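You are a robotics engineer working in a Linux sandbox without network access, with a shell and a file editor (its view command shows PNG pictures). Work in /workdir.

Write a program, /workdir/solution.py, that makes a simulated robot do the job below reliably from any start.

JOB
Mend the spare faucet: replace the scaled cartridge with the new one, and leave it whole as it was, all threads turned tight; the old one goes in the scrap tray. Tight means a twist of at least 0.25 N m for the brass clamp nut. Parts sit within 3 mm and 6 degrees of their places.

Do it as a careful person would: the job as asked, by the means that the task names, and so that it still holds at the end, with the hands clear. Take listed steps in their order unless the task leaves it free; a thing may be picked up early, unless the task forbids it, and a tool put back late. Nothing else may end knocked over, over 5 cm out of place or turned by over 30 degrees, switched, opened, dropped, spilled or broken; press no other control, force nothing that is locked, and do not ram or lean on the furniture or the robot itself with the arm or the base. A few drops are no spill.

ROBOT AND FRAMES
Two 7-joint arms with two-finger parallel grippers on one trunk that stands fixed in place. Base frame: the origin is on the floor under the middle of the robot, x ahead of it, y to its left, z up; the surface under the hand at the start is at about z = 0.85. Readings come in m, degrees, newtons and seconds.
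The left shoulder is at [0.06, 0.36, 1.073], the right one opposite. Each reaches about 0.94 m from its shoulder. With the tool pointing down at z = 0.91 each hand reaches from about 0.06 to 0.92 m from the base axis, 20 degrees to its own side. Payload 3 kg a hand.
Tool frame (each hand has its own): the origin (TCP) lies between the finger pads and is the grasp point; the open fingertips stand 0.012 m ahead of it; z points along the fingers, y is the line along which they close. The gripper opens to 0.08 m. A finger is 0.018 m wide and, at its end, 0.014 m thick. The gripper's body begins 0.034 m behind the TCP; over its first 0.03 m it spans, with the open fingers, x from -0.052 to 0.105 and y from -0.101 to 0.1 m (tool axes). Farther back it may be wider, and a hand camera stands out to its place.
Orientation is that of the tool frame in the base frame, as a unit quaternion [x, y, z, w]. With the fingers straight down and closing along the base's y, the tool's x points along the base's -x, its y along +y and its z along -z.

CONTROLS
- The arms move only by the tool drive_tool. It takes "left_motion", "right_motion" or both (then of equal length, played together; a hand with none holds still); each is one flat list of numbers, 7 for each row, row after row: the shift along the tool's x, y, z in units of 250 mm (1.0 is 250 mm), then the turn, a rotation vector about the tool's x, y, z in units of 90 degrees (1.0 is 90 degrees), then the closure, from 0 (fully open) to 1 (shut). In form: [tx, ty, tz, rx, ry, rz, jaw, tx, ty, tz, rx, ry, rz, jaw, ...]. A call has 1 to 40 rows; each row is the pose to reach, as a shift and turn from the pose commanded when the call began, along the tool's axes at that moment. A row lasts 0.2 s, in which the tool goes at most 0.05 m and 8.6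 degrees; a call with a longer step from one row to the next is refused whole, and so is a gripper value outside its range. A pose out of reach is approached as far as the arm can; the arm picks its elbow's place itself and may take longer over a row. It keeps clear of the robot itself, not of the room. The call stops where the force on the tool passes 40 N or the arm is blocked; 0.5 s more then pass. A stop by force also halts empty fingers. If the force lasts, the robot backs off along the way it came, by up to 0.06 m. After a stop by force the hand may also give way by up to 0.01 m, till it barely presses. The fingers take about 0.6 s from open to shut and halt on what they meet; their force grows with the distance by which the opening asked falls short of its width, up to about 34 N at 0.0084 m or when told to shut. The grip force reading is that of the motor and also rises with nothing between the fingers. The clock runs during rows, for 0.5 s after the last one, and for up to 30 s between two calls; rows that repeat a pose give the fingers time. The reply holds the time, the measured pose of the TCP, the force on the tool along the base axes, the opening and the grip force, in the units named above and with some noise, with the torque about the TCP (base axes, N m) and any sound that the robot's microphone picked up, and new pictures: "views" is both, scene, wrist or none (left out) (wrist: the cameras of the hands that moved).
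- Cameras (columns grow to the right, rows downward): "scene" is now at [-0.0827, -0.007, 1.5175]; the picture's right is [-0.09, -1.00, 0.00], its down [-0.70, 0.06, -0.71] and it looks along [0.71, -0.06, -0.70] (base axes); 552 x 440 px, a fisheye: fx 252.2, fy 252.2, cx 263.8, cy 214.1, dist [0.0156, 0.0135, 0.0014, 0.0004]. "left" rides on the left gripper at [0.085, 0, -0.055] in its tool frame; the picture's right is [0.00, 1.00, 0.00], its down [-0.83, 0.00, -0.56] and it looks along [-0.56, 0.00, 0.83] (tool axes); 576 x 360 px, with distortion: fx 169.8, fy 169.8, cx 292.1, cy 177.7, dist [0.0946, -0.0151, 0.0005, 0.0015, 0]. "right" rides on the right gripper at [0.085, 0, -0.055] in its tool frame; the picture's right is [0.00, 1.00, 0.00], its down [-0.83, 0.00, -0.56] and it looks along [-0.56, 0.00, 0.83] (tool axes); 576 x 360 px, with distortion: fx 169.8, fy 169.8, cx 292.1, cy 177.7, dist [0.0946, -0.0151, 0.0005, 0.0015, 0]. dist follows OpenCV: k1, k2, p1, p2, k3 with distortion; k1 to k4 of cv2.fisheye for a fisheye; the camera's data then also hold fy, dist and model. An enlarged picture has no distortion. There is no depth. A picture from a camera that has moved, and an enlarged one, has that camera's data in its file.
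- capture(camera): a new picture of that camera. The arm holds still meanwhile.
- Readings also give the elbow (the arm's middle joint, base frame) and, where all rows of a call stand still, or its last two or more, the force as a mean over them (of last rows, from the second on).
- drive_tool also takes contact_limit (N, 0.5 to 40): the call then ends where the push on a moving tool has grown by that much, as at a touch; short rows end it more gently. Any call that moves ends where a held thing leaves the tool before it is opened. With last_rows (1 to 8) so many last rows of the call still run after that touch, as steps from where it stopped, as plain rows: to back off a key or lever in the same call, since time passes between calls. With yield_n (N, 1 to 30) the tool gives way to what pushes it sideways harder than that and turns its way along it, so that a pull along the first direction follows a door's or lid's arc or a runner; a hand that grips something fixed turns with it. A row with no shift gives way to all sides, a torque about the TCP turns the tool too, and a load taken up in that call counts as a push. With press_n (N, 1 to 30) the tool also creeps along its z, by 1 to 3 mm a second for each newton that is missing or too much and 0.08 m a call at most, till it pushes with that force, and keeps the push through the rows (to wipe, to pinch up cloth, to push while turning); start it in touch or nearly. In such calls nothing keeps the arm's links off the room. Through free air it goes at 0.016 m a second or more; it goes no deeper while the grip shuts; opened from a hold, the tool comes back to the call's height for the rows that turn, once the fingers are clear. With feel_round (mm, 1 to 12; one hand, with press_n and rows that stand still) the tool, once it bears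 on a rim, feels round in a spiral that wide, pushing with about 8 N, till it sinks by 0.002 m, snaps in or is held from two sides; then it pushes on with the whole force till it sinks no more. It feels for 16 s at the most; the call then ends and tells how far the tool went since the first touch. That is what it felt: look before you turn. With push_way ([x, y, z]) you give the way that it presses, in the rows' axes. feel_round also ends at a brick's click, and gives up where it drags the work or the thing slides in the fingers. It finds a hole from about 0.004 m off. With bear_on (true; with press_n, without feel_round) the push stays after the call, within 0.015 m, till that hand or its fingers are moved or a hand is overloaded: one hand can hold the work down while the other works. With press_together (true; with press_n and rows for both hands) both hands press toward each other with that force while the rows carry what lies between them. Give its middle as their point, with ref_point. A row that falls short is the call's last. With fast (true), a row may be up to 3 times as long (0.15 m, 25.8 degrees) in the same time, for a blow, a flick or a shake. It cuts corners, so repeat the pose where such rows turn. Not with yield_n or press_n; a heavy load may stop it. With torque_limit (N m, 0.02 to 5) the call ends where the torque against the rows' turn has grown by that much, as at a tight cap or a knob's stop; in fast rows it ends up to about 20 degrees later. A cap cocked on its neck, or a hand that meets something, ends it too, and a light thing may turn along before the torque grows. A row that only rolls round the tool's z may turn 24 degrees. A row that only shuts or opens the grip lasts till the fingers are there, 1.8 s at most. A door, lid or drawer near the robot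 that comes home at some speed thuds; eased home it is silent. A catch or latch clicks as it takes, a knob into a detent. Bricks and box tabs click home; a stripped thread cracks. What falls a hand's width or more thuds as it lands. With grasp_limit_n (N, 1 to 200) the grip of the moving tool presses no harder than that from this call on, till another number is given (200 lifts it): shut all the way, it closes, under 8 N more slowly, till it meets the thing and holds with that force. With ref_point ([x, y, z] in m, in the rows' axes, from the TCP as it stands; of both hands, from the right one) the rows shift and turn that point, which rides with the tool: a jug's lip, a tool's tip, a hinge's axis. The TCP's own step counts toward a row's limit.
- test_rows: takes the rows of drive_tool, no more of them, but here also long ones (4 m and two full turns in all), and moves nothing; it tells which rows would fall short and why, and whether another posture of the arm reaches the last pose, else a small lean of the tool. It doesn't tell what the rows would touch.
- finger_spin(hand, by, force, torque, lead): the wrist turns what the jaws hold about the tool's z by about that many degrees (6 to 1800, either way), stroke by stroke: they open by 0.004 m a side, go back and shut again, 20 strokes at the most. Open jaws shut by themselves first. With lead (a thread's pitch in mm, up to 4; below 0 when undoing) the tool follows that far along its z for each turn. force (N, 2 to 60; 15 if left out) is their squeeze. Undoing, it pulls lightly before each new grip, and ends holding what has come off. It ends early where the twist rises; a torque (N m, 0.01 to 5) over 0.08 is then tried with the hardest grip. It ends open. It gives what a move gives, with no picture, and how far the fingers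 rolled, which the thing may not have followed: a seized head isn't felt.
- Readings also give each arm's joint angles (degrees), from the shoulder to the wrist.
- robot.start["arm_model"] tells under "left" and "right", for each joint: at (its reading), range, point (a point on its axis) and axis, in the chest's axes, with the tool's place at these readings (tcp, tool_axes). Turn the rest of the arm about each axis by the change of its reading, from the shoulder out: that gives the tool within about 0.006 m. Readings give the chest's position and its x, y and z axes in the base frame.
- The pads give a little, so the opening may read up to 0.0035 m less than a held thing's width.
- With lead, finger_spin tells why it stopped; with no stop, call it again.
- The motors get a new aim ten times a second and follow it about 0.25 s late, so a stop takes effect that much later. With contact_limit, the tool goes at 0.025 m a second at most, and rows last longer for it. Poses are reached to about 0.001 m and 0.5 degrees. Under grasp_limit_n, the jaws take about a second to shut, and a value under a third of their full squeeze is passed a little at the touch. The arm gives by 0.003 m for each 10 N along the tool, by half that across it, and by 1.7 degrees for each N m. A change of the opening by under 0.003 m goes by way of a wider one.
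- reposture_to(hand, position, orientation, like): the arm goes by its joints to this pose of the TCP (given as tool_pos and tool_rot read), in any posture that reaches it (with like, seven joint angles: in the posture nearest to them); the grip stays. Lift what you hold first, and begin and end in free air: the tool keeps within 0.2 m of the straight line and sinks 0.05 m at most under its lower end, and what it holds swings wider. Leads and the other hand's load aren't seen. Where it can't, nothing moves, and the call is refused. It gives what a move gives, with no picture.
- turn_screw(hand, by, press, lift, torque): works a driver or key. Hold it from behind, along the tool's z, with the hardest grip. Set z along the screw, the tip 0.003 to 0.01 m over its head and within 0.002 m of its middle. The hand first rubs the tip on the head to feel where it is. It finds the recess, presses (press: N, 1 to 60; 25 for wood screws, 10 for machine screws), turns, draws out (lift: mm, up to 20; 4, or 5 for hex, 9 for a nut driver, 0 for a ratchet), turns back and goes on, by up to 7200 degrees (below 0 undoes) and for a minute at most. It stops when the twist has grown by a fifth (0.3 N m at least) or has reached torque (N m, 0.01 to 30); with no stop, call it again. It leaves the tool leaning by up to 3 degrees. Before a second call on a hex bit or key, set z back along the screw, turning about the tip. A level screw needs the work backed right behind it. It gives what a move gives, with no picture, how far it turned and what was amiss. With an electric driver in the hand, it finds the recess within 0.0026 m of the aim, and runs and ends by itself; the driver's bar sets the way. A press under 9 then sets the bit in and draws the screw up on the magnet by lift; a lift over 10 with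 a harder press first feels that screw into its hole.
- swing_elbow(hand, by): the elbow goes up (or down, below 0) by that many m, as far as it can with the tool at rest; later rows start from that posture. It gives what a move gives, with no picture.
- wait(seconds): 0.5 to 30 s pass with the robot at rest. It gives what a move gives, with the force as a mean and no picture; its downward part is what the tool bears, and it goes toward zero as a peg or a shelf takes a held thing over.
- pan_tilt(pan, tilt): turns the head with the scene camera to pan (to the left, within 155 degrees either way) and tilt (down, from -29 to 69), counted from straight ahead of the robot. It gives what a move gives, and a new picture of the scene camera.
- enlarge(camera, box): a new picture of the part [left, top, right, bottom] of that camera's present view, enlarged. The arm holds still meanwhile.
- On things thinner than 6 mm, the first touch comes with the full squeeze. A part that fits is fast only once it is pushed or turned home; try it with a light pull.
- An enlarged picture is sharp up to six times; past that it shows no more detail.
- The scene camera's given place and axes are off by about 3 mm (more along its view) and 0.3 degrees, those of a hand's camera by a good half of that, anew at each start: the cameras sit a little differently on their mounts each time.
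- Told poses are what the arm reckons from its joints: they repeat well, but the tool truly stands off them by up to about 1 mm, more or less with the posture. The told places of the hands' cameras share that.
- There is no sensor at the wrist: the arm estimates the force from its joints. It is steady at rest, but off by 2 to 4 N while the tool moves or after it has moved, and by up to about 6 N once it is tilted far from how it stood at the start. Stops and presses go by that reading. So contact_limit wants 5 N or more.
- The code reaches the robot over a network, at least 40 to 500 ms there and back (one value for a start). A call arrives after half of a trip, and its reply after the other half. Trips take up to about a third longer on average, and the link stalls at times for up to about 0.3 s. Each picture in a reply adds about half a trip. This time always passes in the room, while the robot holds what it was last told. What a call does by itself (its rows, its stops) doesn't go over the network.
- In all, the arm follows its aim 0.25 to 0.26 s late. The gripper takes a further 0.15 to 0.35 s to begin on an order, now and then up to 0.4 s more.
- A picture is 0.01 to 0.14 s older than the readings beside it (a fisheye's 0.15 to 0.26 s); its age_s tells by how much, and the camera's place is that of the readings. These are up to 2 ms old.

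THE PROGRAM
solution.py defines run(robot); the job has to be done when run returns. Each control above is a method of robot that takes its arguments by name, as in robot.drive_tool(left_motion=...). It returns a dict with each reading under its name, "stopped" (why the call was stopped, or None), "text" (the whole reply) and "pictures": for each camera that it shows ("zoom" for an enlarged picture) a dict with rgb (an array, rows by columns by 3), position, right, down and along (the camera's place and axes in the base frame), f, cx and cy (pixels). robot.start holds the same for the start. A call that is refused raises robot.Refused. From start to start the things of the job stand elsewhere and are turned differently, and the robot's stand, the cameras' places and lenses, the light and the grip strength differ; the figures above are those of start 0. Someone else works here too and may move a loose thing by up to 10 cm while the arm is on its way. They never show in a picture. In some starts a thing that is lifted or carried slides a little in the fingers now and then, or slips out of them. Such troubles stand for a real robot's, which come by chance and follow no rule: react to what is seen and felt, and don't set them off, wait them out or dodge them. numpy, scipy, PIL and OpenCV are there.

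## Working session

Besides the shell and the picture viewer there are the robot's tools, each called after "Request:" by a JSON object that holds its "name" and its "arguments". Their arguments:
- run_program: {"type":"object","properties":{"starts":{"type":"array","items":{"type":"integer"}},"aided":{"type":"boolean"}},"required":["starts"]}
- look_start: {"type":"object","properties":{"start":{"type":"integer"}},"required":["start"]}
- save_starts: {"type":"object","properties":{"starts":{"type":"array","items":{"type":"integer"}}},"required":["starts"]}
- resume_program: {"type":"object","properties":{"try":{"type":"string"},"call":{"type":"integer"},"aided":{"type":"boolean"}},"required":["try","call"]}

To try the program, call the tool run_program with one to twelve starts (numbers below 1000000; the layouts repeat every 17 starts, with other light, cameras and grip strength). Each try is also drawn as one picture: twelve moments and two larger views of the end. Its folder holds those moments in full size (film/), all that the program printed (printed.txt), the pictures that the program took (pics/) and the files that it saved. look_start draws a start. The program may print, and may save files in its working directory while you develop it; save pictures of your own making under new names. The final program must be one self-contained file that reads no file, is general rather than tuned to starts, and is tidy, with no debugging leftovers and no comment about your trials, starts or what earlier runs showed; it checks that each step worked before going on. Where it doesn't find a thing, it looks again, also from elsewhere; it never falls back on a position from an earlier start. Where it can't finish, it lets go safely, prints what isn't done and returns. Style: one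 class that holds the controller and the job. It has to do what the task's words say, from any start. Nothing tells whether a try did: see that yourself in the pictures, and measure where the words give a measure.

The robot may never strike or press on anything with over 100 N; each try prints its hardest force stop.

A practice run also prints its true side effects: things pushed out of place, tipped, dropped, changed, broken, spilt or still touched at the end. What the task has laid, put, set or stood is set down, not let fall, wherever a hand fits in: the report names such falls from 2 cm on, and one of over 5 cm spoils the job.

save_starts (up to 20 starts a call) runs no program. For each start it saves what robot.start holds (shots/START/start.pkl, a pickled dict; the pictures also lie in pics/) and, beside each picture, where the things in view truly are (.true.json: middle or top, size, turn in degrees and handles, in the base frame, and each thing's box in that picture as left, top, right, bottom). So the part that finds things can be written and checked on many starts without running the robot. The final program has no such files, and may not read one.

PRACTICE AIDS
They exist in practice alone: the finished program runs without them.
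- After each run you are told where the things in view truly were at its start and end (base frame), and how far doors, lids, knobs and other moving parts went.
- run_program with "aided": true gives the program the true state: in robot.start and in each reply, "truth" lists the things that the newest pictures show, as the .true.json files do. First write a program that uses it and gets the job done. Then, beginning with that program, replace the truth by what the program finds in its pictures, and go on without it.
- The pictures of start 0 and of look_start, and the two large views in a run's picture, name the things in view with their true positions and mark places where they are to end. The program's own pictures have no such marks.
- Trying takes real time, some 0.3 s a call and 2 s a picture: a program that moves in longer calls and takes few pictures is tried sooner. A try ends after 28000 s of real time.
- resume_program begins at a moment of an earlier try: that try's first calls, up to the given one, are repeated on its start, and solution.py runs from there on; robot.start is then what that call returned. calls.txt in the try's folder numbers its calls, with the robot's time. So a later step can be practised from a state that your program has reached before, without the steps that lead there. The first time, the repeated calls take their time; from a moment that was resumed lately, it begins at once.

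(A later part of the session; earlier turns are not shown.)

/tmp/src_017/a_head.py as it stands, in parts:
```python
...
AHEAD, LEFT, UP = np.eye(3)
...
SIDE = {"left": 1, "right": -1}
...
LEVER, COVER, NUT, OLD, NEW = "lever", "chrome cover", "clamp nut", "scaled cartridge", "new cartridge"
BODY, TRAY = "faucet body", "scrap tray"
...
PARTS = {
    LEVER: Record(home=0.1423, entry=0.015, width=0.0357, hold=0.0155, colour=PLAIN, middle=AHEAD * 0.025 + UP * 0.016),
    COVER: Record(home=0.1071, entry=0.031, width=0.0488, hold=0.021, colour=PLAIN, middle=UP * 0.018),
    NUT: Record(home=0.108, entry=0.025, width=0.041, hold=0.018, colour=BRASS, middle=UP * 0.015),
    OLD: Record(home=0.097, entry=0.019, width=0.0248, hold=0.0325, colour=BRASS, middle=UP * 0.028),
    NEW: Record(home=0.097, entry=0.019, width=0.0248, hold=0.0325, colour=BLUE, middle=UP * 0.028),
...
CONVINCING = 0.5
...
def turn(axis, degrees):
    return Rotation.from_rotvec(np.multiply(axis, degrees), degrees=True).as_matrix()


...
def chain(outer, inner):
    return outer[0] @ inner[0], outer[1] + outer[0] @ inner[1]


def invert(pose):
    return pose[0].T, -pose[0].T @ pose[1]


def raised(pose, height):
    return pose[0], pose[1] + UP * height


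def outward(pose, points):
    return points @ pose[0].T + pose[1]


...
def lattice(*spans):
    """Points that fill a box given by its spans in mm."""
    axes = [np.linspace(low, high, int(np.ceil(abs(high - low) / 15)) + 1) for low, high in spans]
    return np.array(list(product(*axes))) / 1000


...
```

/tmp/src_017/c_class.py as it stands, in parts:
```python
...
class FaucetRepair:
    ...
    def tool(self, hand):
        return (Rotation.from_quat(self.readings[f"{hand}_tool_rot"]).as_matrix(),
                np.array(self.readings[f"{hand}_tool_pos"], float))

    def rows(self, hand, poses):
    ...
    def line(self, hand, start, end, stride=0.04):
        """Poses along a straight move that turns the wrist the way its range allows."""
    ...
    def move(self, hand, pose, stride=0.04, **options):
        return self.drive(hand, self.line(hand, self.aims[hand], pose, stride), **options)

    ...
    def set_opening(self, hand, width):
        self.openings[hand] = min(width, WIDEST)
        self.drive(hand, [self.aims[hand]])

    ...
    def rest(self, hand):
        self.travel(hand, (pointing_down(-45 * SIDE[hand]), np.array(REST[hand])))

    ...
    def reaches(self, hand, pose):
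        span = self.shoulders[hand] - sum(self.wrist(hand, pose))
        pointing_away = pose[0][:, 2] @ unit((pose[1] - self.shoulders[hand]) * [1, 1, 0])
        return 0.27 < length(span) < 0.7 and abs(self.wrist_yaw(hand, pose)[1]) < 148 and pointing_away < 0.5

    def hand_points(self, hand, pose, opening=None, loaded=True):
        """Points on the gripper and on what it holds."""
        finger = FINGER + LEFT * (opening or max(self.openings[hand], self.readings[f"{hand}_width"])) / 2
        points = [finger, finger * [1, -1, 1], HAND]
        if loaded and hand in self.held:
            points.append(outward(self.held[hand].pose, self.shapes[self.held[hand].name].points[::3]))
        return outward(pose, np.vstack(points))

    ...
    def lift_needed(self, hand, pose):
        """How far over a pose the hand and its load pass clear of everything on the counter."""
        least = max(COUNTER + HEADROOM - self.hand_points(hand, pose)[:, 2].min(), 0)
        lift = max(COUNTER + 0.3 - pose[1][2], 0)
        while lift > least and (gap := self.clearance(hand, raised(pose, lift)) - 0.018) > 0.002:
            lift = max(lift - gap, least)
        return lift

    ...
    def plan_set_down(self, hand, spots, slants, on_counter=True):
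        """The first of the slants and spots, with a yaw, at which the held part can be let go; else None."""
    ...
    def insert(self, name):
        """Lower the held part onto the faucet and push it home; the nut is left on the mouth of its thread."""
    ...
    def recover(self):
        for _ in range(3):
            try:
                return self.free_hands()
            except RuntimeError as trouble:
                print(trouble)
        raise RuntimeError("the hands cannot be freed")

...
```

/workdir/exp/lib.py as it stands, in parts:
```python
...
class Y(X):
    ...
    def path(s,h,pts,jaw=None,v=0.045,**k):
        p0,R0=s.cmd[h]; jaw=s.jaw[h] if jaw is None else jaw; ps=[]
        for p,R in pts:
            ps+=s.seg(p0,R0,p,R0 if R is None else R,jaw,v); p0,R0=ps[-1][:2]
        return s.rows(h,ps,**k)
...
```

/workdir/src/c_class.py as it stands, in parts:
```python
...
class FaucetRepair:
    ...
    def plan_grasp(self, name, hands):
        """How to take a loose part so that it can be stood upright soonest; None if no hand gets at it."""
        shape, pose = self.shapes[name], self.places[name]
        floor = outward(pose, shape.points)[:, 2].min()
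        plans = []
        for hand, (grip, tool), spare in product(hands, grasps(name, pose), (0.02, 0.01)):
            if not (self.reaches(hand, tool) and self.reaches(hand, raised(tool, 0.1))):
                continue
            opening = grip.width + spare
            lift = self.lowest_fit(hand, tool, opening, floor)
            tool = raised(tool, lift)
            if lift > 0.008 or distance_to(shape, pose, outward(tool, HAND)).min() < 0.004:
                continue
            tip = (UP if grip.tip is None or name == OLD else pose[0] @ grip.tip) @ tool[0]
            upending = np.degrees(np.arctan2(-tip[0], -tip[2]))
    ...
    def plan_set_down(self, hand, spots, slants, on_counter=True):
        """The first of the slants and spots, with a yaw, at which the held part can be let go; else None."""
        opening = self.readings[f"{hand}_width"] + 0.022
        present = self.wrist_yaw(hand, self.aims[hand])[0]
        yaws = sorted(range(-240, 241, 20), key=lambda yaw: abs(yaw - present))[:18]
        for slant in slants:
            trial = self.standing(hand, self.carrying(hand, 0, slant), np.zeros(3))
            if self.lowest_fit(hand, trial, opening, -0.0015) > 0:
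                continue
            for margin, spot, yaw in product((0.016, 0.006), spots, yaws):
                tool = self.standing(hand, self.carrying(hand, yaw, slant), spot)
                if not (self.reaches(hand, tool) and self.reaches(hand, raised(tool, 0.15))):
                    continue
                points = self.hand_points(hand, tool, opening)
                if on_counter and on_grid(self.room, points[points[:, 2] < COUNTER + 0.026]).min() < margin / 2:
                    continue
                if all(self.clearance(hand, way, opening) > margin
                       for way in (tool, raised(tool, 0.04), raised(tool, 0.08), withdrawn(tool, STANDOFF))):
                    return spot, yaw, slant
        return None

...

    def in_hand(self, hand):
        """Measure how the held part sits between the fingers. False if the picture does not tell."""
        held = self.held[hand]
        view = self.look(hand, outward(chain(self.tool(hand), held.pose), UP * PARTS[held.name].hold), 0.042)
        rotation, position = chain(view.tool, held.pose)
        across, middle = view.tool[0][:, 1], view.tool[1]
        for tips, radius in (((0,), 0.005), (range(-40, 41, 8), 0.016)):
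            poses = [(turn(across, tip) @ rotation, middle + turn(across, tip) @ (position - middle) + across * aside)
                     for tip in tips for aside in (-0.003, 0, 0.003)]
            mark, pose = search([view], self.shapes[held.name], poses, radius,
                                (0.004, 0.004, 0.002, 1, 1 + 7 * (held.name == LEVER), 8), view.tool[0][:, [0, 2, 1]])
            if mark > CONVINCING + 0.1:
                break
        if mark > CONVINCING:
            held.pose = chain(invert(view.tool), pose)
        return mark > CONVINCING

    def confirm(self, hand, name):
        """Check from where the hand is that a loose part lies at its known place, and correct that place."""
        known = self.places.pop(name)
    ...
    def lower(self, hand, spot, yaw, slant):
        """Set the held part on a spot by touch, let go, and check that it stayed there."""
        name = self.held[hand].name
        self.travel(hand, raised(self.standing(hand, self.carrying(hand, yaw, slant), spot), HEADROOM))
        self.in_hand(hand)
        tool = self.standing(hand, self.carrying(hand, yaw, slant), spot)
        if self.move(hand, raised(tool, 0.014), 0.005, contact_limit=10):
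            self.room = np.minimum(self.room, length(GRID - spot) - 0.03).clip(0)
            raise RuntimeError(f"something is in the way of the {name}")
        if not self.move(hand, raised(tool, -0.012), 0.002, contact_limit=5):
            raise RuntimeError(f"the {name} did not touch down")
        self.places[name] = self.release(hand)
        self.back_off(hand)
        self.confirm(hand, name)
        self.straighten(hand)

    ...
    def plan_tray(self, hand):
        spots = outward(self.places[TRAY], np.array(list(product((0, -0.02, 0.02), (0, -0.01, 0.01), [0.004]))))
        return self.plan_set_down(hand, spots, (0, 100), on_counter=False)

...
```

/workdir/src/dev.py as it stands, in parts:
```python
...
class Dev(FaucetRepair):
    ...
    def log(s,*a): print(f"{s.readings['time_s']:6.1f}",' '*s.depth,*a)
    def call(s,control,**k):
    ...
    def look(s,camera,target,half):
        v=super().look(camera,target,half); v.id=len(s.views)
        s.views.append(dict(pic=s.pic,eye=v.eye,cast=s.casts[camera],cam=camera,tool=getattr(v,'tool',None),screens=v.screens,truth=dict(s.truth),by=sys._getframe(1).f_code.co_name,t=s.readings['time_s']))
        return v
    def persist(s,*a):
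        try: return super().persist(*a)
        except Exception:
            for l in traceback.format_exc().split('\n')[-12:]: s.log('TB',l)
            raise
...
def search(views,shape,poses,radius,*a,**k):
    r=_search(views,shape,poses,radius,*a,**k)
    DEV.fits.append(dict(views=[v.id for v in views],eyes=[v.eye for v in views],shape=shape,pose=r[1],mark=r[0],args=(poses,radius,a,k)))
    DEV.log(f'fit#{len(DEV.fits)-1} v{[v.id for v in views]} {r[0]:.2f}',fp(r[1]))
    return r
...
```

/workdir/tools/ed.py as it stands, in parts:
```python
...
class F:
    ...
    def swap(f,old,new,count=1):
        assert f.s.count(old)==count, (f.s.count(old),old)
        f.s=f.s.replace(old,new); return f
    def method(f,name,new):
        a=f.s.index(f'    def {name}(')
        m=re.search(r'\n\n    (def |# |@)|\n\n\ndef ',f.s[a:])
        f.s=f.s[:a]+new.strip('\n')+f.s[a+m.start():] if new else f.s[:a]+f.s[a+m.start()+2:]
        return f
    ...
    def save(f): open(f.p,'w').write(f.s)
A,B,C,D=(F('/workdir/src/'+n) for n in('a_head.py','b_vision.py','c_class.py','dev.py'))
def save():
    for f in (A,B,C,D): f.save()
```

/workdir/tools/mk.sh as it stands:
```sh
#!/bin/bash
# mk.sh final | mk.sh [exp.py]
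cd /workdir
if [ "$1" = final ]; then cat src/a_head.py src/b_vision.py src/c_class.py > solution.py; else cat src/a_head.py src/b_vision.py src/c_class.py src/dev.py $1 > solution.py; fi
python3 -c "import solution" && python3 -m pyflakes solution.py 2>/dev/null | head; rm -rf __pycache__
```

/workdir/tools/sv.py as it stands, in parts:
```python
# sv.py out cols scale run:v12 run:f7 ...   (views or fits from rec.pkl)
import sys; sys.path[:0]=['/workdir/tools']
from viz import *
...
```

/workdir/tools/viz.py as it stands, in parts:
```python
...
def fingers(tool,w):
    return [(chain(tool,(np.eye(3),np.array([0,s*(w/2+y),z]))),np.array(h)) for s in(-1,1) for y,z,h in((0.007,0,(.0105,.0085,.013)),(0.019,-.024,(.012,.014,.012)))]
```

View /workdir/v/a.png

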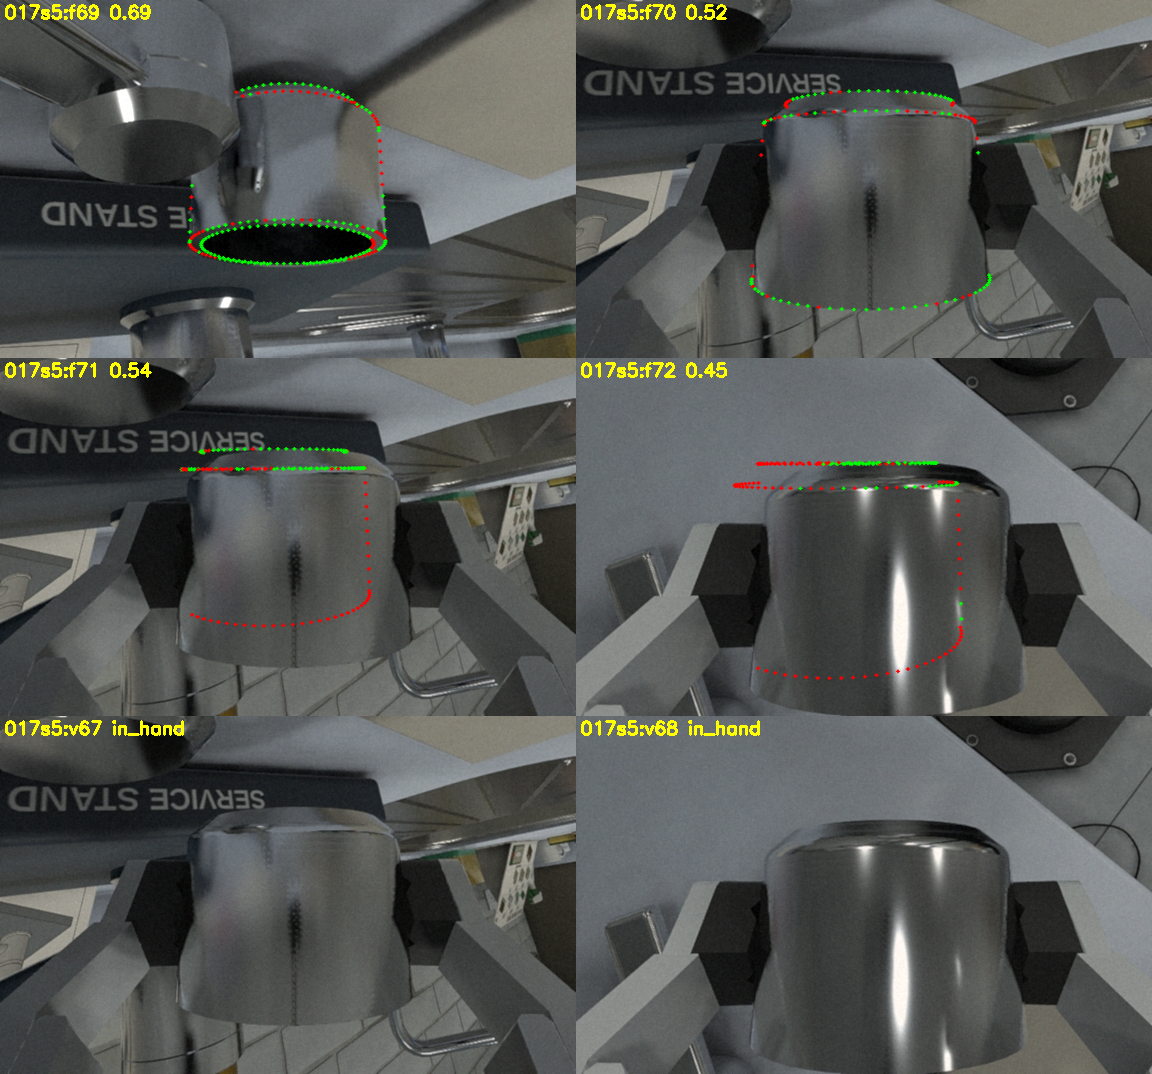

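```bash
cd /workdir; cat tools/ed.py; cat > /tmp/e.py <<'E'
import sys; sys.path.insert(0,'/workdir/tools')
from ed import *
C.method('in_hand','''
    def in_hand(self, hand):
        """Measure how the held part sits between the fingers. False if the picture does not tell."""
        held = self.held[hand]
        view = self.look(hand, outward(chain(self.tool(hand), held.pose), UP * PARTS[held.name].hold), 0.042)
        rotation, position = chain(view.tool, held.pose)
        across, middle = view.tool[0][:, 1], view.tool[1]
        best = 0
        for tips, radius, lead in (((0,), 0.005, 0), (range(-40, 41, 8), 0.016, 0.08)):
            poses = [(turn(across, tip) @ rotation, middle + turn(across, tip) @ (position - middle) + across * aside)
                     for tip in tips for aside in (-0.003, 0, 0.003)]
            mark, pose = search([view], self.shapes[held.name], poses, radius,
                                (0.004, 0.004, 0.002, 1, 1 + 7 * (held.name == LEVER), 8), view.tool[0][:, [0, 2, 1]])
            if mark > max(best, CONVINCING) + lead:
                best, held.pose = mark, chain(invert(view.tool), pose)
            if best > CONVINCING + 0.1:
                break
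        return best > 0
''')
C.swap('''        if not self.move(hand, raised(tool, -0.012), 0.002, contact_limit=5):''',
'''        fingers = self.hand_points(hand, tool, loaded=False)[:, 2].min() - spot[2]
        if not self.move(hand, raised(tool, -0.012 - fingers), 0.002, contact_limit=5):''')
C.swap('''        spots = outward(self.places[TRAY], np.array(list(product((0, -0.02, 0.02), (0, -0.01, 0.01), [0.004]))))
        return self.plan_set_down(hand, spots, (0, 100), on_counter=False)''',
'''        spots = outward(self.places[TRAY], np.array(sorted(lattice((-45, 45), (-30, 30), (4, 4)), key=length)))
        return self.plan_set_down(hand, spots, (0, 100), on_counter=False)''')
C.swap("self.reaches(hand, raised(tool, 0.15))","self.reaches(hand, raised(tool, 0.1))")
save()
E
python3 /tmp/e.py; tools/mk.sh; grep -h "in_hand" runs/017_*/log.txt | awk '{print $4}' | sort | uniq -c; ls exp; for s in 1 15; do grep -v " \. \|fit#" runs/017_start$s/log.txt | grep -A32 slipped | cut -c1-200; done
```

```text
import re
class F:
    def __init__(f,p): f.p=p; f.s=open(p).read()
    def swap(f,old,new,count=1):
        assert f.s.count(old)==count, (f.s.count(old),old)
        f.s=f.s.replace(old,new); return f
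    def method(f,name,new):
        a=f.s.index(f'    def {name}(')
        m=re.search(r'\n\n    (def |# |@)|\n\n\ndef ',f.s[a:])
        f.s=f.s[:a]+new.strip('\n')+f.s[a+m.start():] if new else f.s[:a]+f.s[a+m.start()+2:]
        return f
    def func(f,name,new):
        a=f.s.index(f'\ndef {name}(')+1
        m=re.search(r'\n\n\n|\n\Z',f.s[a:])
        f.s=f.s[:a]+new.strip('\n')+f.s[a+m.start():] if new else f.s[:a]+f.s[a+m.end():]
        return f
    def save(f): open(f.p,'w').write(f.s)
A,B,C,D=(F('/workdir/src/'+n) for n in('a_head.py','b_vision.py','c_class.py','dev.py'))
def save():
    for f in (A,B,C,D): f.save()
      7 False
    218 True
e1.py
e2.py
e3.py
e4.py
e5.py
e6.py
e7.py
e8.py
e9.py
lib.py
the chrome cover slipped out of the fingers; taking the step up again
 119.9  > free_hands
 122.0  < free_hands   cpu 0.0 
 122.0  > take_off chrome cover
 122.0   > inspect chrome cover
 130.5   < inspect chrome cover   cpu 8.5   TRUE [576. 220. 867.] tilt 0 yaw -94.0 z [0.85, 0.885]
 130.5   > pick chrome cover (left, right)
 130.5    > find chrome cover
 143.8     < suspects chrome cover ([572. 216. 850.], [916.  68. 850.], [892. 112. 850.], [996. 100. 850.])  cpu 0.3   TRUE [576. 220. 867.] tilt 0 yaw -94.0 z [0.85, 0.885]
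 143.8     > examine chrome cover [572. 216. 850.]
 152.4     < examine chrome cover True  cpu 0.8   TRUE [576. 220. 867.] tilt 0 yaw -94.0 z [0.85, 0.885]
 152.4    < find chrome cover   cpu 1.0   TRUE [576. 220. 867.] tilt 0 yaw -94.0 z [0.85, 0.885]
 152.4    < plan_grasp chrome cover cost=0.4186 hand=left tool=[575.5 219.3 870.9] lean 179.7@-165 x@105.0 opening=0.0688 width=0.0488  cpu 0.6   TRUE [576. 220. 867.] tilt 0 yaw -94.0 z [0.85, 0.885]
 158.9    < confirm chrome cover True  cpu 0.2   TRUE [576. 220. 867.] tilt 0 yaw -94.0 z [0.85, 0.885]
 167.6    < in_hand True [-0.2  0.1 20.7] lean 0.0@-167 x@74.9 cpu 0.1 
 167.6   < pick chrome cover left  cpu 2.0   TRUE [576. 220. 897.] tilt 0 yaw -94.0 z [0.88, 0.915]
 167.6   > set_down left
 167.6    < plan_set_down ([524. 244. 850.], -100, 0)  cpu 0.0 
 167.6    > lower left [524. 244. 850.] -100 0
 170.3     < in_hand True [-0.1  0.1 20.7] lean 0.0@159 x@74.9 cpu 0.1 
 179.8     < confirm chrome cover True  cpu 0.2   TRUE [524. 245. 867.] tilt 0 yaw -125.0 z [0.85, 0.885]
 179.8    < lower   cpu 0.3 
 179.8   < set_down   cpu 0.3 
 179.8  < take_off chrome cover True  cpu 10.9   TRUE [524. 245. 867.] tilt 0 yaw -125.0 z [0.85, 0.885]
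 179.8  > take_off clamp nut
 179.8   > inspect clamp nut
 188.9   < inspect clamp nut [737.3 132.  957.6] lean 0.1@15 x@-72.2  cpu 0.6   TRUE [737. 133. 972.] tilt 0 yaw -72.0 z [0.958, 0.987]
 188.9   > pull_off clamp nut [737.3 132.  957.6] lean 0.1@15 x@-72.2
 195.9    > unscrew [737.3 132.  957.6] lean 0.1@15 x@-72.2
 242.3    < unscrew   cpu 0.1 
 244.2    < in_hand True [-0.7  0.1 18.2] lean 1.1@151 x@135.6 cpu 0.1 
 244.2   < pull_off clamp nut   cpu 0.2   TRUE [ 738.  133. 1046.] tilt 0 yaw -37.0 z [1.031, 1.061]
 244.2   > set_down left
the chrome cover slipped out of the fingers; taking the step up again
 111.4  > free_hands
 113.3  < free_hands   cpu 0.0 
 113.3  > take_off chrome cover
 113.3   > inspect chrome cover
 120.8   < inspect chrome cover   cpu 9.0   TRUE [ 593. -105.  874.] tilt 90 yaw -79.0 z [0.844, 0.904]
 120.8   > pick chrome cover (left, right)
 120.8    > find chrome cover
 134.3     < suspects chrome cover ([588. -92. 850.], [ 612. -136.  850.], [708. 148. 850.], [ 560. -136.  850.])  cpu 0.3   TRUE [ 593. -105.  874.] tilt 90 yaw -79.0 z [0.844, 0.904]
 134.3     > examine chrome cover [588. -92. 850.]
 142.0     < examine chrome cover True  cpu 0.8   TRUE [ 593. -105.  874.] tilt 90 yaw -79.0 z [0.844, 0.904]
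 142.0    < find chrome cover   cpu 1.1   TRUE [ 593. -105.  874.] tilt 90 yaw -79.0 z [0.844, 0.904]
 142.0    < plan_grasp chrome cover cost=57.39 hand=left tool=[ 589.7 -105.9  873.5] lean 155.0@11 x@-169.1 opening=0.0688 width=0.0488  cpu 0.2   TRUE [ 593. -105.  874.] tilt 90 yaw -79.0 z [0.844, 
 146.0    < confirm chrome cover True  cpu 0.2   TRUE [ 593. -105.  874.] tilt 90 yaw -79.0 z [0.844, 0.904]
 153.6    < in_hand True [-19.3  -0.7   8.9] lean 64.7@180 x@179.6 cpu 0.1 
 153.6   < pick chrome cover left  cpu 1.6   TRUE [ 593. -105.  904.] tilt 90 yaw -79.0 z [0.874, 0.934]
 153.6   > set_down left
 153.6    < plan_set_down ([548. -56. 850.], -160, 10)  cpu 0.0 
 153.6    > lower left [548. -56. 850.] -160 10
 160.2     < in_hand True [-19.4  -0.5   8.6] lean 65.2@-180 x@179.6 cpu 0.1 
 169.2     < confirm chrome cover False  cpu 0.2   TRUE [545. -57. 867.] tilt 0 yaw 122.0 z [0.85, 0.885]
 176.3    < lower   cpu 0.4 
 176.3   < set_down   cpu 0.5 
 176.3   > pick chrome cover (left, right)
 176.3    > find chrome cover
 181.8     < suspects chrome cover ([544. -52. 850.], [772. 696. 850.], [708. 152. 850.], [728. 672. 850.])  cpu 0.2   TRUE [545. -57. 867.] tilt 0 yaw 122.0 z [0.85, 0.885]
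 181.8     > examine chrome cover [544. -52. 850.]
 189.4     < examine chrome cover True  cpu 0.8   TRUE [545. -57. 867.] tilt 0 yaw 122.0 z [0.85, 0.885]
 189.4    < find chrome cover   cpu 1.1   TRUE [545. -57. 867.] tilt 0 yaw 122.0 z [0.85, 0.885]
 189.4    < plan_grasp chrome cover cost=0.3038 hand=left tool=[544.7 -57.5 870.9] lean 179.5@180 x@90.0 opening=0.0688 width=0.0488  cpu 0.8   TRUE [545. -57. 867.] tilt 0 yaw 122.0 z [0.85, 0.885]
 195.9    < confirm chrome cover True  cpu 0.2   TRUE [545. -57. 867.] tilt 0 yaw 122.0 z [0.85, 0.885]
 203.5    < in_hand True [ 0.9 -0.4 20.9] lean 0.8@-86 x@89.8 cpu 0.1 
 203.5   < pick chrome cover left  cpu 2.2   TRUE [545. -57. 898.] tilt 0 yaw 122.0 z [0.88, 0.915]
```

```bash
cd /workdir; cat > exp/drop.py <<'E'

# practice only: let go of the load once per step, somewhere on its way, to exercise the recovery
def job(x):
    rng=np.random.default_rng(int(abs(sum(x.robot.start['left_tool_pos']))*1e4)+int(x.lenses['scene']['f']*100))
    armed=[0]; inner=x.travel
    def travel(hand,pose):
        if armed[0] and hand in x.held:
            armed[0]-=1
            steps=[x.aims[hand]]+x.line(hand,x.aims[hand],pose,0.01)
            p=steps[rng.integers(len(steps))]
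            p=(turn(turn(UP,rng.uniform(0,360))@AHEAD,rng.uniform(0,28))@p[0],p[1])
            if not x.reaches(hand,raised(p,.05)): p=steps[len(steps)//2]
            inner(hand,raised(p,x.lift_needed(hand,p)))
            x.log('INJECT',x.held[hand].name)
            a=x.aims[hand]; w=x.readings[f'{hand}_width']+0.012
            b=(a[0],a[1]+turn(UP,rng.uniform(0,360))@AHEAD*0.012+UP*0.01)
            x.openings[hand]=w; x.call('drive_tool',**x.rows(hand,[a,b,b]));x.aims[hand]=b
            x.move(hand,raised(b,0.04))
            x.set_opening(hand,0); x.set_opening(hand,0)
        inner(hand,pose)
    x.travel=travel
    x.persist(x.survey,NEW)
    for step,name in [(x.take_off,n) for n in (LEVER,COVER,NUT)]+[(x.scrap,OLD)]+[(x.put_on,n) for n in (NEW,NUT,COVER,LEVER)]:
        armed[0]=1; t=x.readings['time_s']
        try:
            x.persist(step,name); x.log('RESULT ok',name,round(x.readings['time_s']-t))
        except Exception as e:
            x.log('RESULT FAIL',name,e); FAILS.append(f'{name}: {e}')
            try: x.recover()
            except Exception: break
    for h in SIDE: x.rest(h)
FAILS=[]
_run=run
def run(robot):
    with contextlib.redirect_stdout(None): _run(robot)
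    print(FAILS)
E
tools/mk.sh exp/drop.py
```

```text
(no output)
```

Request:
{"name": "run_program", "arguments": {"starts": [11,3,4,13,14,16,9,10], "aided": true}}

```text
start 11: the program ran to its end; ended at 2683 s after 1044 calls; force stops 0; side effects: spare worn was dropped, not set down; picture: runs/018_start11/film.png
truly, at the start (base frame, m): faucet body middle [0.771, 0.221, 0.907], turned -84.0 degrees; cartridge middle [0.528, 0.361, 0.88], turned -80.0 degrees; chrome cover middle [0.767, 0.257, 0.975], turned -84.0 degrees; faucet lever middle [0.77, 0.226, 1.009], turned -84.0 degrees; spare scrap top [0.82, -0.09, 0.854], turned -90.0 degrees; side plate middle [0.625, -0.13, 0.86], turned -90.0 degrees; scrap tray middle [0.82, -0.09, 0.865], turned -90.0 degrees
truly, at the end (base frame, m): faucet body middle [0.771, 0.221, 0.907], turned -84.0 degrees; cartridge middle [0.678, 0.323, 0.88], turned -95.0 degrees; brass clamp nut middle [0.837, 0.084, 0.871], turned 13.0 degrees; chrome cover middle [0.767, 0.257, 0.975], turned 87.0 degrees; faucet lever middle [0.72, 0.196, 0.887], turned -99.0 degrees; scaled cartridge middle [0.932, 0.183, 0.863], turned -179.0 degrees; spare scrap top [0.82, -0.09, 0.854], turned -90.0 degrees; spares pad middle [0.59, 0.28, 0.853], turned -90.0 degrees; dish rack middle [0.74, -0.53, 0.913], turned -90.0 degrees
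['lever: too many attempts', 'clamp nut: too many attempts', 'scaled cartridge: too many attempts', 'new cartridge: the new cartridge is nowhere to be seen', 'clamp nut: too many attempts', 'lever: too many attempts']

start 3: the program ran to its end; ended at 2312 s after 982 calls; force stops 0; side effects: spare worn was dropped, not set down; picture: runs/018_start3/film.png
truly, at the start (base frame, m): faucet body middle [0.654, 0.175, 0.907], turned -96.0 degrees; cartridge middle [0.524, 0.14, 0.88], turned -133.0 degrees; chrome cover middle [0.658, 0.211, 0.975], turned -96.0 degrees; faucet lever middle [0.655, 0.18, 1.009], turned -96.0 degrees; spare scrap top [0.67, -0.14, 0.854], turned -90.0 degrees; side plate middle [0.475, -0.18, 0.86], turned -90.0 degrees; scrap tray middle [0.67, -0.14, 0.865], turned -90.0 degrees; spares pad middle [0.44, 0.23, 0.853], turned -90.0 degrees
truly, at the end (base frame, m): faucet body middle [0.654, 0.175, 0.907], turned -96.0 degrees; cartridge middle [0.731, 0.106, 0.874], turned 8.0 degrees; brass clamp nut middle [0.738, 0.139, 0.873], turned -61.0 degrees; chrome cover middle [0.588, 0.435, 0.862], turned -34.0 degrees; faucet lever middle [0.584, 0.142, 0.887], turned 176.0 degrees; scaled cartridge middle [0.586, 0.061, 0.863], turned -103.0 degrees; spare scrap top [0.67, -0.14, 0.854], turned -90.0 degrees; dish rack middle [0.59, -0.58, 0.913], turned -90.0 degrees; spares pad middle [0.44, 0.23, 0.853], turned -90.0 degrees; side plate middle [0.475, -0.18, 0.86], turned -90.0 degrees
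['clamp nut: the clamp nut is nowhere to be seen', 'scaled cartridge: too many attempts', 'new cartridge: the new cartridge is nowhere to be seen', 'clamp nut: the clamp nut is nowhere to be seen', 'chrome cover: the chrome cover is nowhere to be seen', 'lever: too many attempts']

start 4: the program ran to its end; ended at 1349 s after 673 calls; force stops 0; side effects: spare lever on the floor; picture: runs/018_start4/film.png
truly, at the start (base frame, m): faucet body middle [0.667, 0.113, 0.907], turned -91.0 degrees; cartridge middle [0.56, 0.058, 0.88], turned 89.0 degrees; chrome cover middle [0.668, 0.15, 0.975], turned -91.0 degrees; faucet lever middle [0.667, 0.118, 1.009], turned -91.0 degrees; spare scrap top [0.72, -0.14, 0.854], turned -90.0 degrees; side plate middle [0.525, -0.18, 0.86], turned -90.0 degrees; scrap tray middle [0.72, -0.14, 0.865], turned -90.0 degrees; spares pad middle [0.49, 0.23, 0.853], turned -90.0 degrees
truly, at the end (base frame, m): faucet body middle [0.666, 0.113, 0.907], turned -92.0 degrees; cartridge middle [0.668, 0.149, 0.977], turned 83.0 degrees; chrome cover middle [0.668, 0.15, 0.975], turned -36.0 degrees; faucet lever middle [0.305, -0.047, 0.013], turned -68.0 degrees; scaled cartridge middle [0.722, -0.137, 0.867], turned -2.0 degrees; spare scrap top [0.72, -0.14, 0.854], turned -90.0 degrees; dish rack middle [0.64, -0.58, 0.913], turned -90.0 degrees; spares pad middle [0.49, 0.23, 0.853], turned -90.0 degrees; side plate middle [0.525, -0.18, 0.86], turned -90.0 degrees
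['lever: the lever is nowhere to be seen']

start 13: the program ran to its end; ended at 1359 s after 754 calls; force stops 0; side effects: spare nut was dropped, not set down; spare lever was dropped, not set down; picture: runs/018_start13/film.png
truly, at the start (base frame, m): faucet body middle [0.672, 0.083, 0.907], turned -93.0 degrees; cartridge middle [0.419, 0.01, 0.88], turned -131.0 degrees; chrome cover middle [0.674, 0.119, 0.975], turned -93.0 degrees; faucet lever middle [0.673, 0.088, 1.009], turned -93.0 degrees; spare scrap top [0.67, -0.24, 0.854], turned -90.0 degrees; scrap tray middle [0.67, -0.24, 0.865], turned -90.0 degrees; side plate middle [0.475, -0.28, 0.86], turned -90.0 degrees
truly, at the end (base frame, m): faucet body middle [0.673, 0.083, 0.907], turned -94.0 degrees; cartridge middle [0.675, 0.119, 0.977], turned 168.0 degrees; chrome cover middle [0.675, 0.119, 0.975], turned -80.0 degrees; faucet lever middle [0.673, 0.088, 1.009], turned -93.0 degrees; scaled cartridge middle [0.68, -0.237, 0.867], turned -111.0 degrees; spare scrap top [0.67, -0.24, 0.854], turned -90.0 degrees; side plate middle [0.475, -0.28, 0.86], turned -90.0 degrees; dish rack middle [0.59, -0.68, 0.913], turned -90.0 degrees
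[]

start 14: the program ran to its end; ended at 1479 s after 772 calls; force stops 1, the hardest at 40 N; side effects: spare worn was dropped, not set down; picture: runs/018_start14/film.png
truly, at the start (base frame, m): faucet body middle [0.638, 0.103, 0.907], turned -82.0 degrees; cartridge middle [0.465, 0.066, 0.88], turned 143.0 degrees; chrome cover middle [0.633, 0.139, 0.975], turned -82.0 degrees; faucet lever middle [0.637, 0.108, 1.009], turned -82.0 degrees; spare scrap top [0.67, -0.19, 0.854], turned -90.0 degrees; scrap tray middle [0.67, -0.19, 0.865], turned -90.0 degrees; side plate middle [0.475, -0.23, 0.86], turned -90.0 degrees; faucet leaflet middle [0.854, -0.083, 0.983], turned -87.0 degrees
truly, at the end (base frame, m): faucet body middle [0.684, 0.112, 0.907], turned -55.0 degrees; cartridge middle [0.58, 0.063, 0.863], turned -35.0 degrees; brass clamp nut middle [0.488, -0.044, 0.871], turned 7.0 degrees; chrome cover middle [0.493, 0.398, 0.854], turned 69.0 degrees; faucet lever middle [0.659, 0.054, 0.893], turned -68.0 degrees; scaled cartridge middle [0.579, 0.118, 0.862], turned 51.0 degrees; spare scrap top [0.67, -0.19, 0.854], turned -90.0 degrees; dish rack middle [0.59, -0.63, 0.913], turned -90.0 degrees; side plate middle [0.475, -0.23, 0.86], turned -90.0 degrees
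['lever: too many attempts', 'chrome cover: the chrome cover is nowhere to be seen', 'scaled cartridge: too many attempts', 'new cartridge: too many attempts', 'clamp nut: the hands cannot be freed']

start 16: the program ran to its end; ended at 1302 s after 587 calls; force stops 0; side effects: spare cover on the floor; picture: runs/018_start16/film.png
truly, at the start (base frame, m): faucet body middle [0.6, 0.055, 0.907], turned -98.0 degrees; cartridge middle [0.406, 0.17, 0.886], turned -97.0 degrees; chrome cover middle [0.605, 0.092, 0.975], turned -98.0 degrees; faucet lever middle [0.601, 0.061, 1.009], turned -98.0 degrees; spare scrap top [0.67, -0.24, 0.854], turned -90.0 degrees; scrap tray middle [0.67, -0.24, 0.865], turned -90.0 degrees; side plate middle [0.475, -0.28, 0.86], turned -90.0 degrees; faucet leaflet middle [0.882, -0.098, 0.983], turned -98.0 degrees; spares pad middle [0.43, 0.146, 0.853], turned -92.0 degrees
truly, at the end (base frame, m): faucet body middle [0.599, 0.055, 0.907], turned -98.0 degrees; cartridge middle [0.604, 0.091, 0.977], turned 169.0 degrees; brass clamp nut middle [0.604, 0.091, 0.972], turned -42.0 degrees; chrome cover middle [0.251, 0.262, 0.017], turned -36.0 degrees; faucet lever middle [0.506, 0.025, 0.866], turned -97.0 degrees; scaled cartridge middle [0.667, -0.242, 0.884], turned 72.0 degrees; spare scrap top [0.67, -0.24, 0.854], turned -90.0 degrees; side plate middle [0.475, -0.28, 0.86], turned -90.0 degrees; dish rack middle [0.59, -0.68, 0.913], turned -90.0 degrees
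['chrome cover: the chrome cover is nowhere to be seen', 'lever: too many attempts']

start 9: the program ran to its end; ended at 3150 s after 1340 calls; force stops 0; side effects: none; picture: runs/018_start9/film.png
truly, at the start (base frame, m): faucet body middle [0.594, 0.049, 0.907], turned -115.0 degrees; cartridge middle [0.318, 0.189, 0.886], turned 43.0 degrees; chrome cover middle [0.61, 0.082, 0.975], turned -115.0 degrees; faucet lever middle [0.596, 0.054, 1.009], turned -115.0 degrees; spare scrap top [0.62, -0.19, 0.854], turned -90.0 degrees; scrap tray middle [0.62, -0.19, 0.865], turned -90.0 degrees; side plate middle [0.425, -0.23, 0.86], turned -90.0 degrees; faucet leaflet middle [0.834, -0.087, 0.983], turned -86.0 degrees; spares pad middle [0.368, 0.186, 0.853], turned -88.0 degrees
truly, at the end (base frame, m): faucet body middle [0.594, 0.049, 0.907], turned -115.0 degrees; cartridge middle [0.362, 0.241, 0.869], turned 18.0 degrees; brass clamp nut middle [0.61, 0.082, 0.972], turned -115.0 degrees; chrome cover middle [0.617, 0.096, 0.996], turned -115.0 degrees; faucet lever middle [0.517, 0.063, 0.893], turned 178.0 degrees; spare scrap top [0.62, -0.19, 0.854], turned -90.0 degrees; dish rack middle [0.54, -0.63, 0.913], turned -90.0 degrees; side plate middle [0.425, -0.23, 0.86], turned -90.0 degrees
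['chrome cover: too many attempts', 'clamp nut: too many attempts', 'scaled cartridge: too many attempts', 'new cartridge: too many attempts', 'clamp nut: too many attempts', 'chrome cover: too many attempts', 'lever: too many attempts']

start 10: the program ran to its end; ended at 1015 s after 542 calls; force stops 0; side effects: none; picture: runs/018_start10/film.png
truly, at the start (base frame, m): faucet body middle [0.738, -0.005, 0.907], turned -63.0 degrees; cartridge middle [0.623, 0.22, 0.88], turned 57.0 degrees; chrome cover middle [0.721, 0.027, 0.975], turned -63.0 degrees; faucet lever middle [0.735, -0.001, 1.009], turned -63.0 degrees; spare scrap top [0.77, -0.24, 0.854], turned -90.0 degrees; side plate middle [0.575, -0.28, 0.86], turned -90.0 degrees; spares pad middle [0.54, 0.13, 0.853], turned -90.0 degrees
truly, at the end (base frame, m): faucet body middle [0.738, -0.005, 0.907], turned -63.0 degrees; cartridge middle [0.604, 0.342, 0.849], turned -138.0 degrees; brass clamp nut middle [0.517, -0.081, 0.871], turned -11.0 degrees; chrome cover middle [0.619, 0.132, 0.874], turned 162.0 degrees; faucet lever middle [0.625, -0.01, 0.87], turned 18.0 degrees; scaled cartridge middle [0.767, -0.239, 0.866], turned -141.0 degrees; spare scrap top [0.77, -0.24, 0.854], turned -90.0 degrees; side plate middle [0.575, -0.28, 0.86], turned -90.0 degrees
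['chrome cover: the chrome cover is nowhere to be seen', 'new cartridge: too many attempts', 'clamp nut: the hands cannot be freed']
```

```bash
cd /workdir; cat > tools/inj.py <<'E'
import sys,re,glob,collections
for f in sorted(glob.glob(f'/workdir/runs/{sys.argv[1]}*/log.txt')):
    print(f.split('/')[-2]); msgs=[]; land=None; t0=None
    for l in open(f):
        l=l.rstrip()
        if not l[:6].strip().replace('.','').isdigit():
            m=l.replace('; taking the step up again','').replace('the ','')
            if 'twist' not in m: msgs.append(m[:38])
        if 'INJECT' in l: t0=l.split()[0]; land=''; msgs=[]
        if land=='' and 'TRUE' in l and ('suspects' in l or 'plan_grasp' in l): land=re.sub(r'\s+',' ',l[l.index('TRUE')+5:].split(' z ')[0])
        if 'RESULT' in l:
            print('  ',t0,'-',l.split()[0],' '.join(l.split()[2:])[:26],land,dict(collections.Counter(msgs[1 if t0 else 0:])) or ''); msgs=[]; land=None; t0=None
E
python3 tools/inj.py 018
```

```text
018_start10
   70.2 - 236.1 ok lever 185 [650. 6. 876.] tilt 22 yaw -23.0 {'fingers met something on their way in': 2}
   254.9 - 377.8 FAIL chrome cover the chro [631. 100. 878.] tilt 141 yaw -88.0 {'no hand can get at chrome cover': 1}
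   435.1 - 551.5 ok clamp nut 174 [752. 185. 871.] tilt 90 yaw -179.0 {'something is in way of clamp nut': 1}
   575.5 - 652.0 ok scaled cartridge 100 [658. -71. 863.] tilt 90 yaw -139.0 
   669.6 - 924.3 FAIL new cartridge too man [674. 369. 849.] tilt 90 yaw 109.0 {'new cartridge is no longer where it wa': 6, 'new cartridge slipped out of fingers': 1}
   942.2 - 1004.9 FAIL clamp nut the hands c [602. -82. 864.] tilt 180 yaw -13.0 {'clamp nut is no longer where it was': 1, 'left hand fell short of its aim': 3}
018_start11
   102.2 - 394.4 FAIL lever too many attemp [728. 197. 887.] tilt 21 yaw -106.0 {'no hand can get at lever': 7}
   419.6 - 539.3 ok chrome cover 145 [599. 273. 881.] tilt 90 yaw 76.0 
   607.7 - 956.1 FAIL clamp nut too many at [837. 84. 871.] tilt 90 yaw 13.0 {'no hand can get at clamp nut': 7}
   982.0 - 1354.0 FAIL scaled cartridge too  [932. 183. 863.] tilt 90 yaw -179.0 {'no hand can get at scaled cartridge': 7}
   1370.6 - 1502.6 FAIL new cartridge the new [678. 323. 880.] tilt 40 yaw -95.0 
   None - 1922.9 FAIL clamp nut too many at None {'no hand can get at clamp nut': 8}
   1942.3 - 2031.7 ok chrome cover 109 [673. 191. 867.] tilt 0 yaw 173.0 
   None - 2675.7 FAIL lever too many attemp None {'no hand can get at lever': 8}
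018_start13
   71.5 - 226.7 ok lever 174 [447. 128. 869.] tilt 176 yaw -164.0 
   247.9 - 390.2 ok chrome cover 164 [445. 48. 875.] tilt 90 yaw 77.0 
   449.3 - 605.4 ok clamp nut 215 [619. 175. 891.] tilt 180 yaw 113.0 {'clamp nut slipped out of fingers': 1}
   625.2 - 708.5 ok scaled cartridge 103 [614. 100. 889.] tilt 90 yaw -143.0 
   724.5 - 873.1 ok new cartridge 165 [493. 119. 869.] tilt 90 yaw 148.0 {'new cartridge is no longer where it wa': 1}
   887.6 - 1048.1 ok clamp nut 175 [547. 217. 871.] tilt 90 yaw -68.0 
   1063.1 - 1212.1 ok chrome cover 164 [578. 145. 875.] tilt 90 yaw -164.0 
   1226.7 - 1352.4 ok lever 140 [523. -89. 864.] tilt 90 yaw 179.0 
018_start14
   71.2 - 290.2 FAIL lever too many attemp [589. 56. 887.] tilt 21 yaw -86.0 {'no hand can get at lever': 7}
   310.0 - 456.3 FAIL chrome cover the chro [493. 398. 854.] tilt 180 yaw 69.0 {'no hand can get at chrome cover': 1}
   512.6 - 594.6 ok clamp nut 138  {'clamp nut slipped out of fingers': 1}
   615.0 - 951.7 FAIL scaled cartridge too  [565. 93. 863.] tilt 90 yaw -127.0 {'fingers met something on their way in': 7}
   975.9 - 1399.6 FAIL new cartridge too man [569. 75. 863.] tilt 90 yaw 120.0 {'fingers met something on their way in': 6, 'stopped in row 2 (left hand): force on': 1}
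   1416.7 - 1470.3 FAIL clamp nut the hands c [526. 133. 864.] tilt 180 yaw -106.0 {'left hand fell short of its aim': 4}
018_start16
   81.4 - 306.1 ok lever 248 [520. 17. 879.] tilt 44 yaw -137.0 {'lever is no longer where it was': 3}
   327.0 - 397.9 ok chrome cover 92 [601. 78. 996.] tilt 38 yaw -86.0 
   458.4 - 522.6 ok clamp nut 125 [563. 153. 891.] tilt 0 yaw -72.0 
   547.2 - 626.4 ok scaled cartridge 104 [ 671. -133. 880.] tilt 0 yaw 106.0 
   648.4 - 730.4 ok new cartridge 104 [510. 133. 880.] tilt 0 yaw -108.0 
   781.7 - 905.7 ok clamp nut 175 [548. 207. 864.] tilt 0 yaw 25.0 
   923.5 - 1012.2 FAIL chrome cover the chro [251. 262. 17.] tilt 180 yaw -36.0 
   1030.4 - 1295.7 FAIL lever too many attemp [506. 25. 866.] tilt 0 yaw -97.0 {'no hand can get at lever': 7}
018_start3
   77.2 - 309.9 ok lever 257 [479. 47. 863.] tilt 176 yaw -66.0 
   332.8 - 525.0 ok chrome cover 215 [520. 250. 871.] tilt 172 yaw -89.0 {'chrome cover is no longer where it was': 1}
   589.6 - 731.8 FAIL clamp nut the clamp n [738. 141. 874.] tilt 105 yaw -67.0 
   757.8 - 1054.2 FAIL scaled cartridge too  [586. 61. 863.] tilt 90 yaw -103.0 {'no hand can get at scaled cartridge': 7}
   1073.1 - 1210.5 FAIL new cartridge the new [731. 106. 874.] tilt 64 yaw 7.0 
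   None - 1355.7 FAIL clamp nut the clamp n None 
   1374.4 - 1564.9 FAIL chrome cover the chro [588. 435. 862.] tilt 92 yaw -34.0 
   1584.3 - 2309.5 FAIL lever too many attemp [584. 142. 887.] tilt 89 yaw 176.0 {'lever is no longer where it was': 7}
018_start4
   81.7 - 268.7 ok lever 210 [556. 81. 875.] tilt 89 yaw -32.0 {'lever slipped out of fingers': 1, 'stopped in row 1 (left hand): held thi': 1}
   290.9 - 401.0 ok chrome cover 132 [668. 203. 894.] tilt 0 yaw -98.0 {'fingers met something on their way in': 1}
   465.6 - 510.7 ok clamp nut 110 [663. 145. 992.] tilt 36 yaw -44.0 
   532.6 - 597.6 ok scaled cartridge 87 [581. 40. 863.] tilt 90 yaw -5.0 
   620.9 - 765.6 ok new cartridge 168 [561. 95. 863.] tilt 90 yaw 28.0 
   None - 1038.7 ok clamp nut 273 None {'clamp nut slipped out of fingers': 2}
   1055.2 - 1218.2 ok chrome cover 180 [664. 319. 867.] tilt 180 yaw 99.0 
   None - 1341.6 FAIL lever the lever is no None {'lever slipped out of fingers': 1}
018_start9
   80.5 - 148.7 ok lever 91 [388. 105. 861.] tilt 21 yaw -172.0 
   170.6 - 556.8 FAIL chrome cover too many  {'top of faucet does not look as it shou': 7}
   None - 973.4 FAIL clamp nut too many at None {'top of faucet does not look as it shou': 8}
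   None - 1409.7 FAIL scaled cartridge too  None {'top of faucet does not look as it shou': 8}
   1426.5 - 1832.6 FAIL new cartridge too man  {'top of faucet does not look as it shou': 7}
   None - 2270.1 FAIL clamp nut too many at None {'top of faucet does not look as it shou': 8}
   None - 2726.2 FAIL chrome cover too many None {'top of faucet does not look as it shou': 8}
   2747.1 - 3142.8 FAIL lever too many attemp  {'top of faucet does not look as it shou': 7}
```

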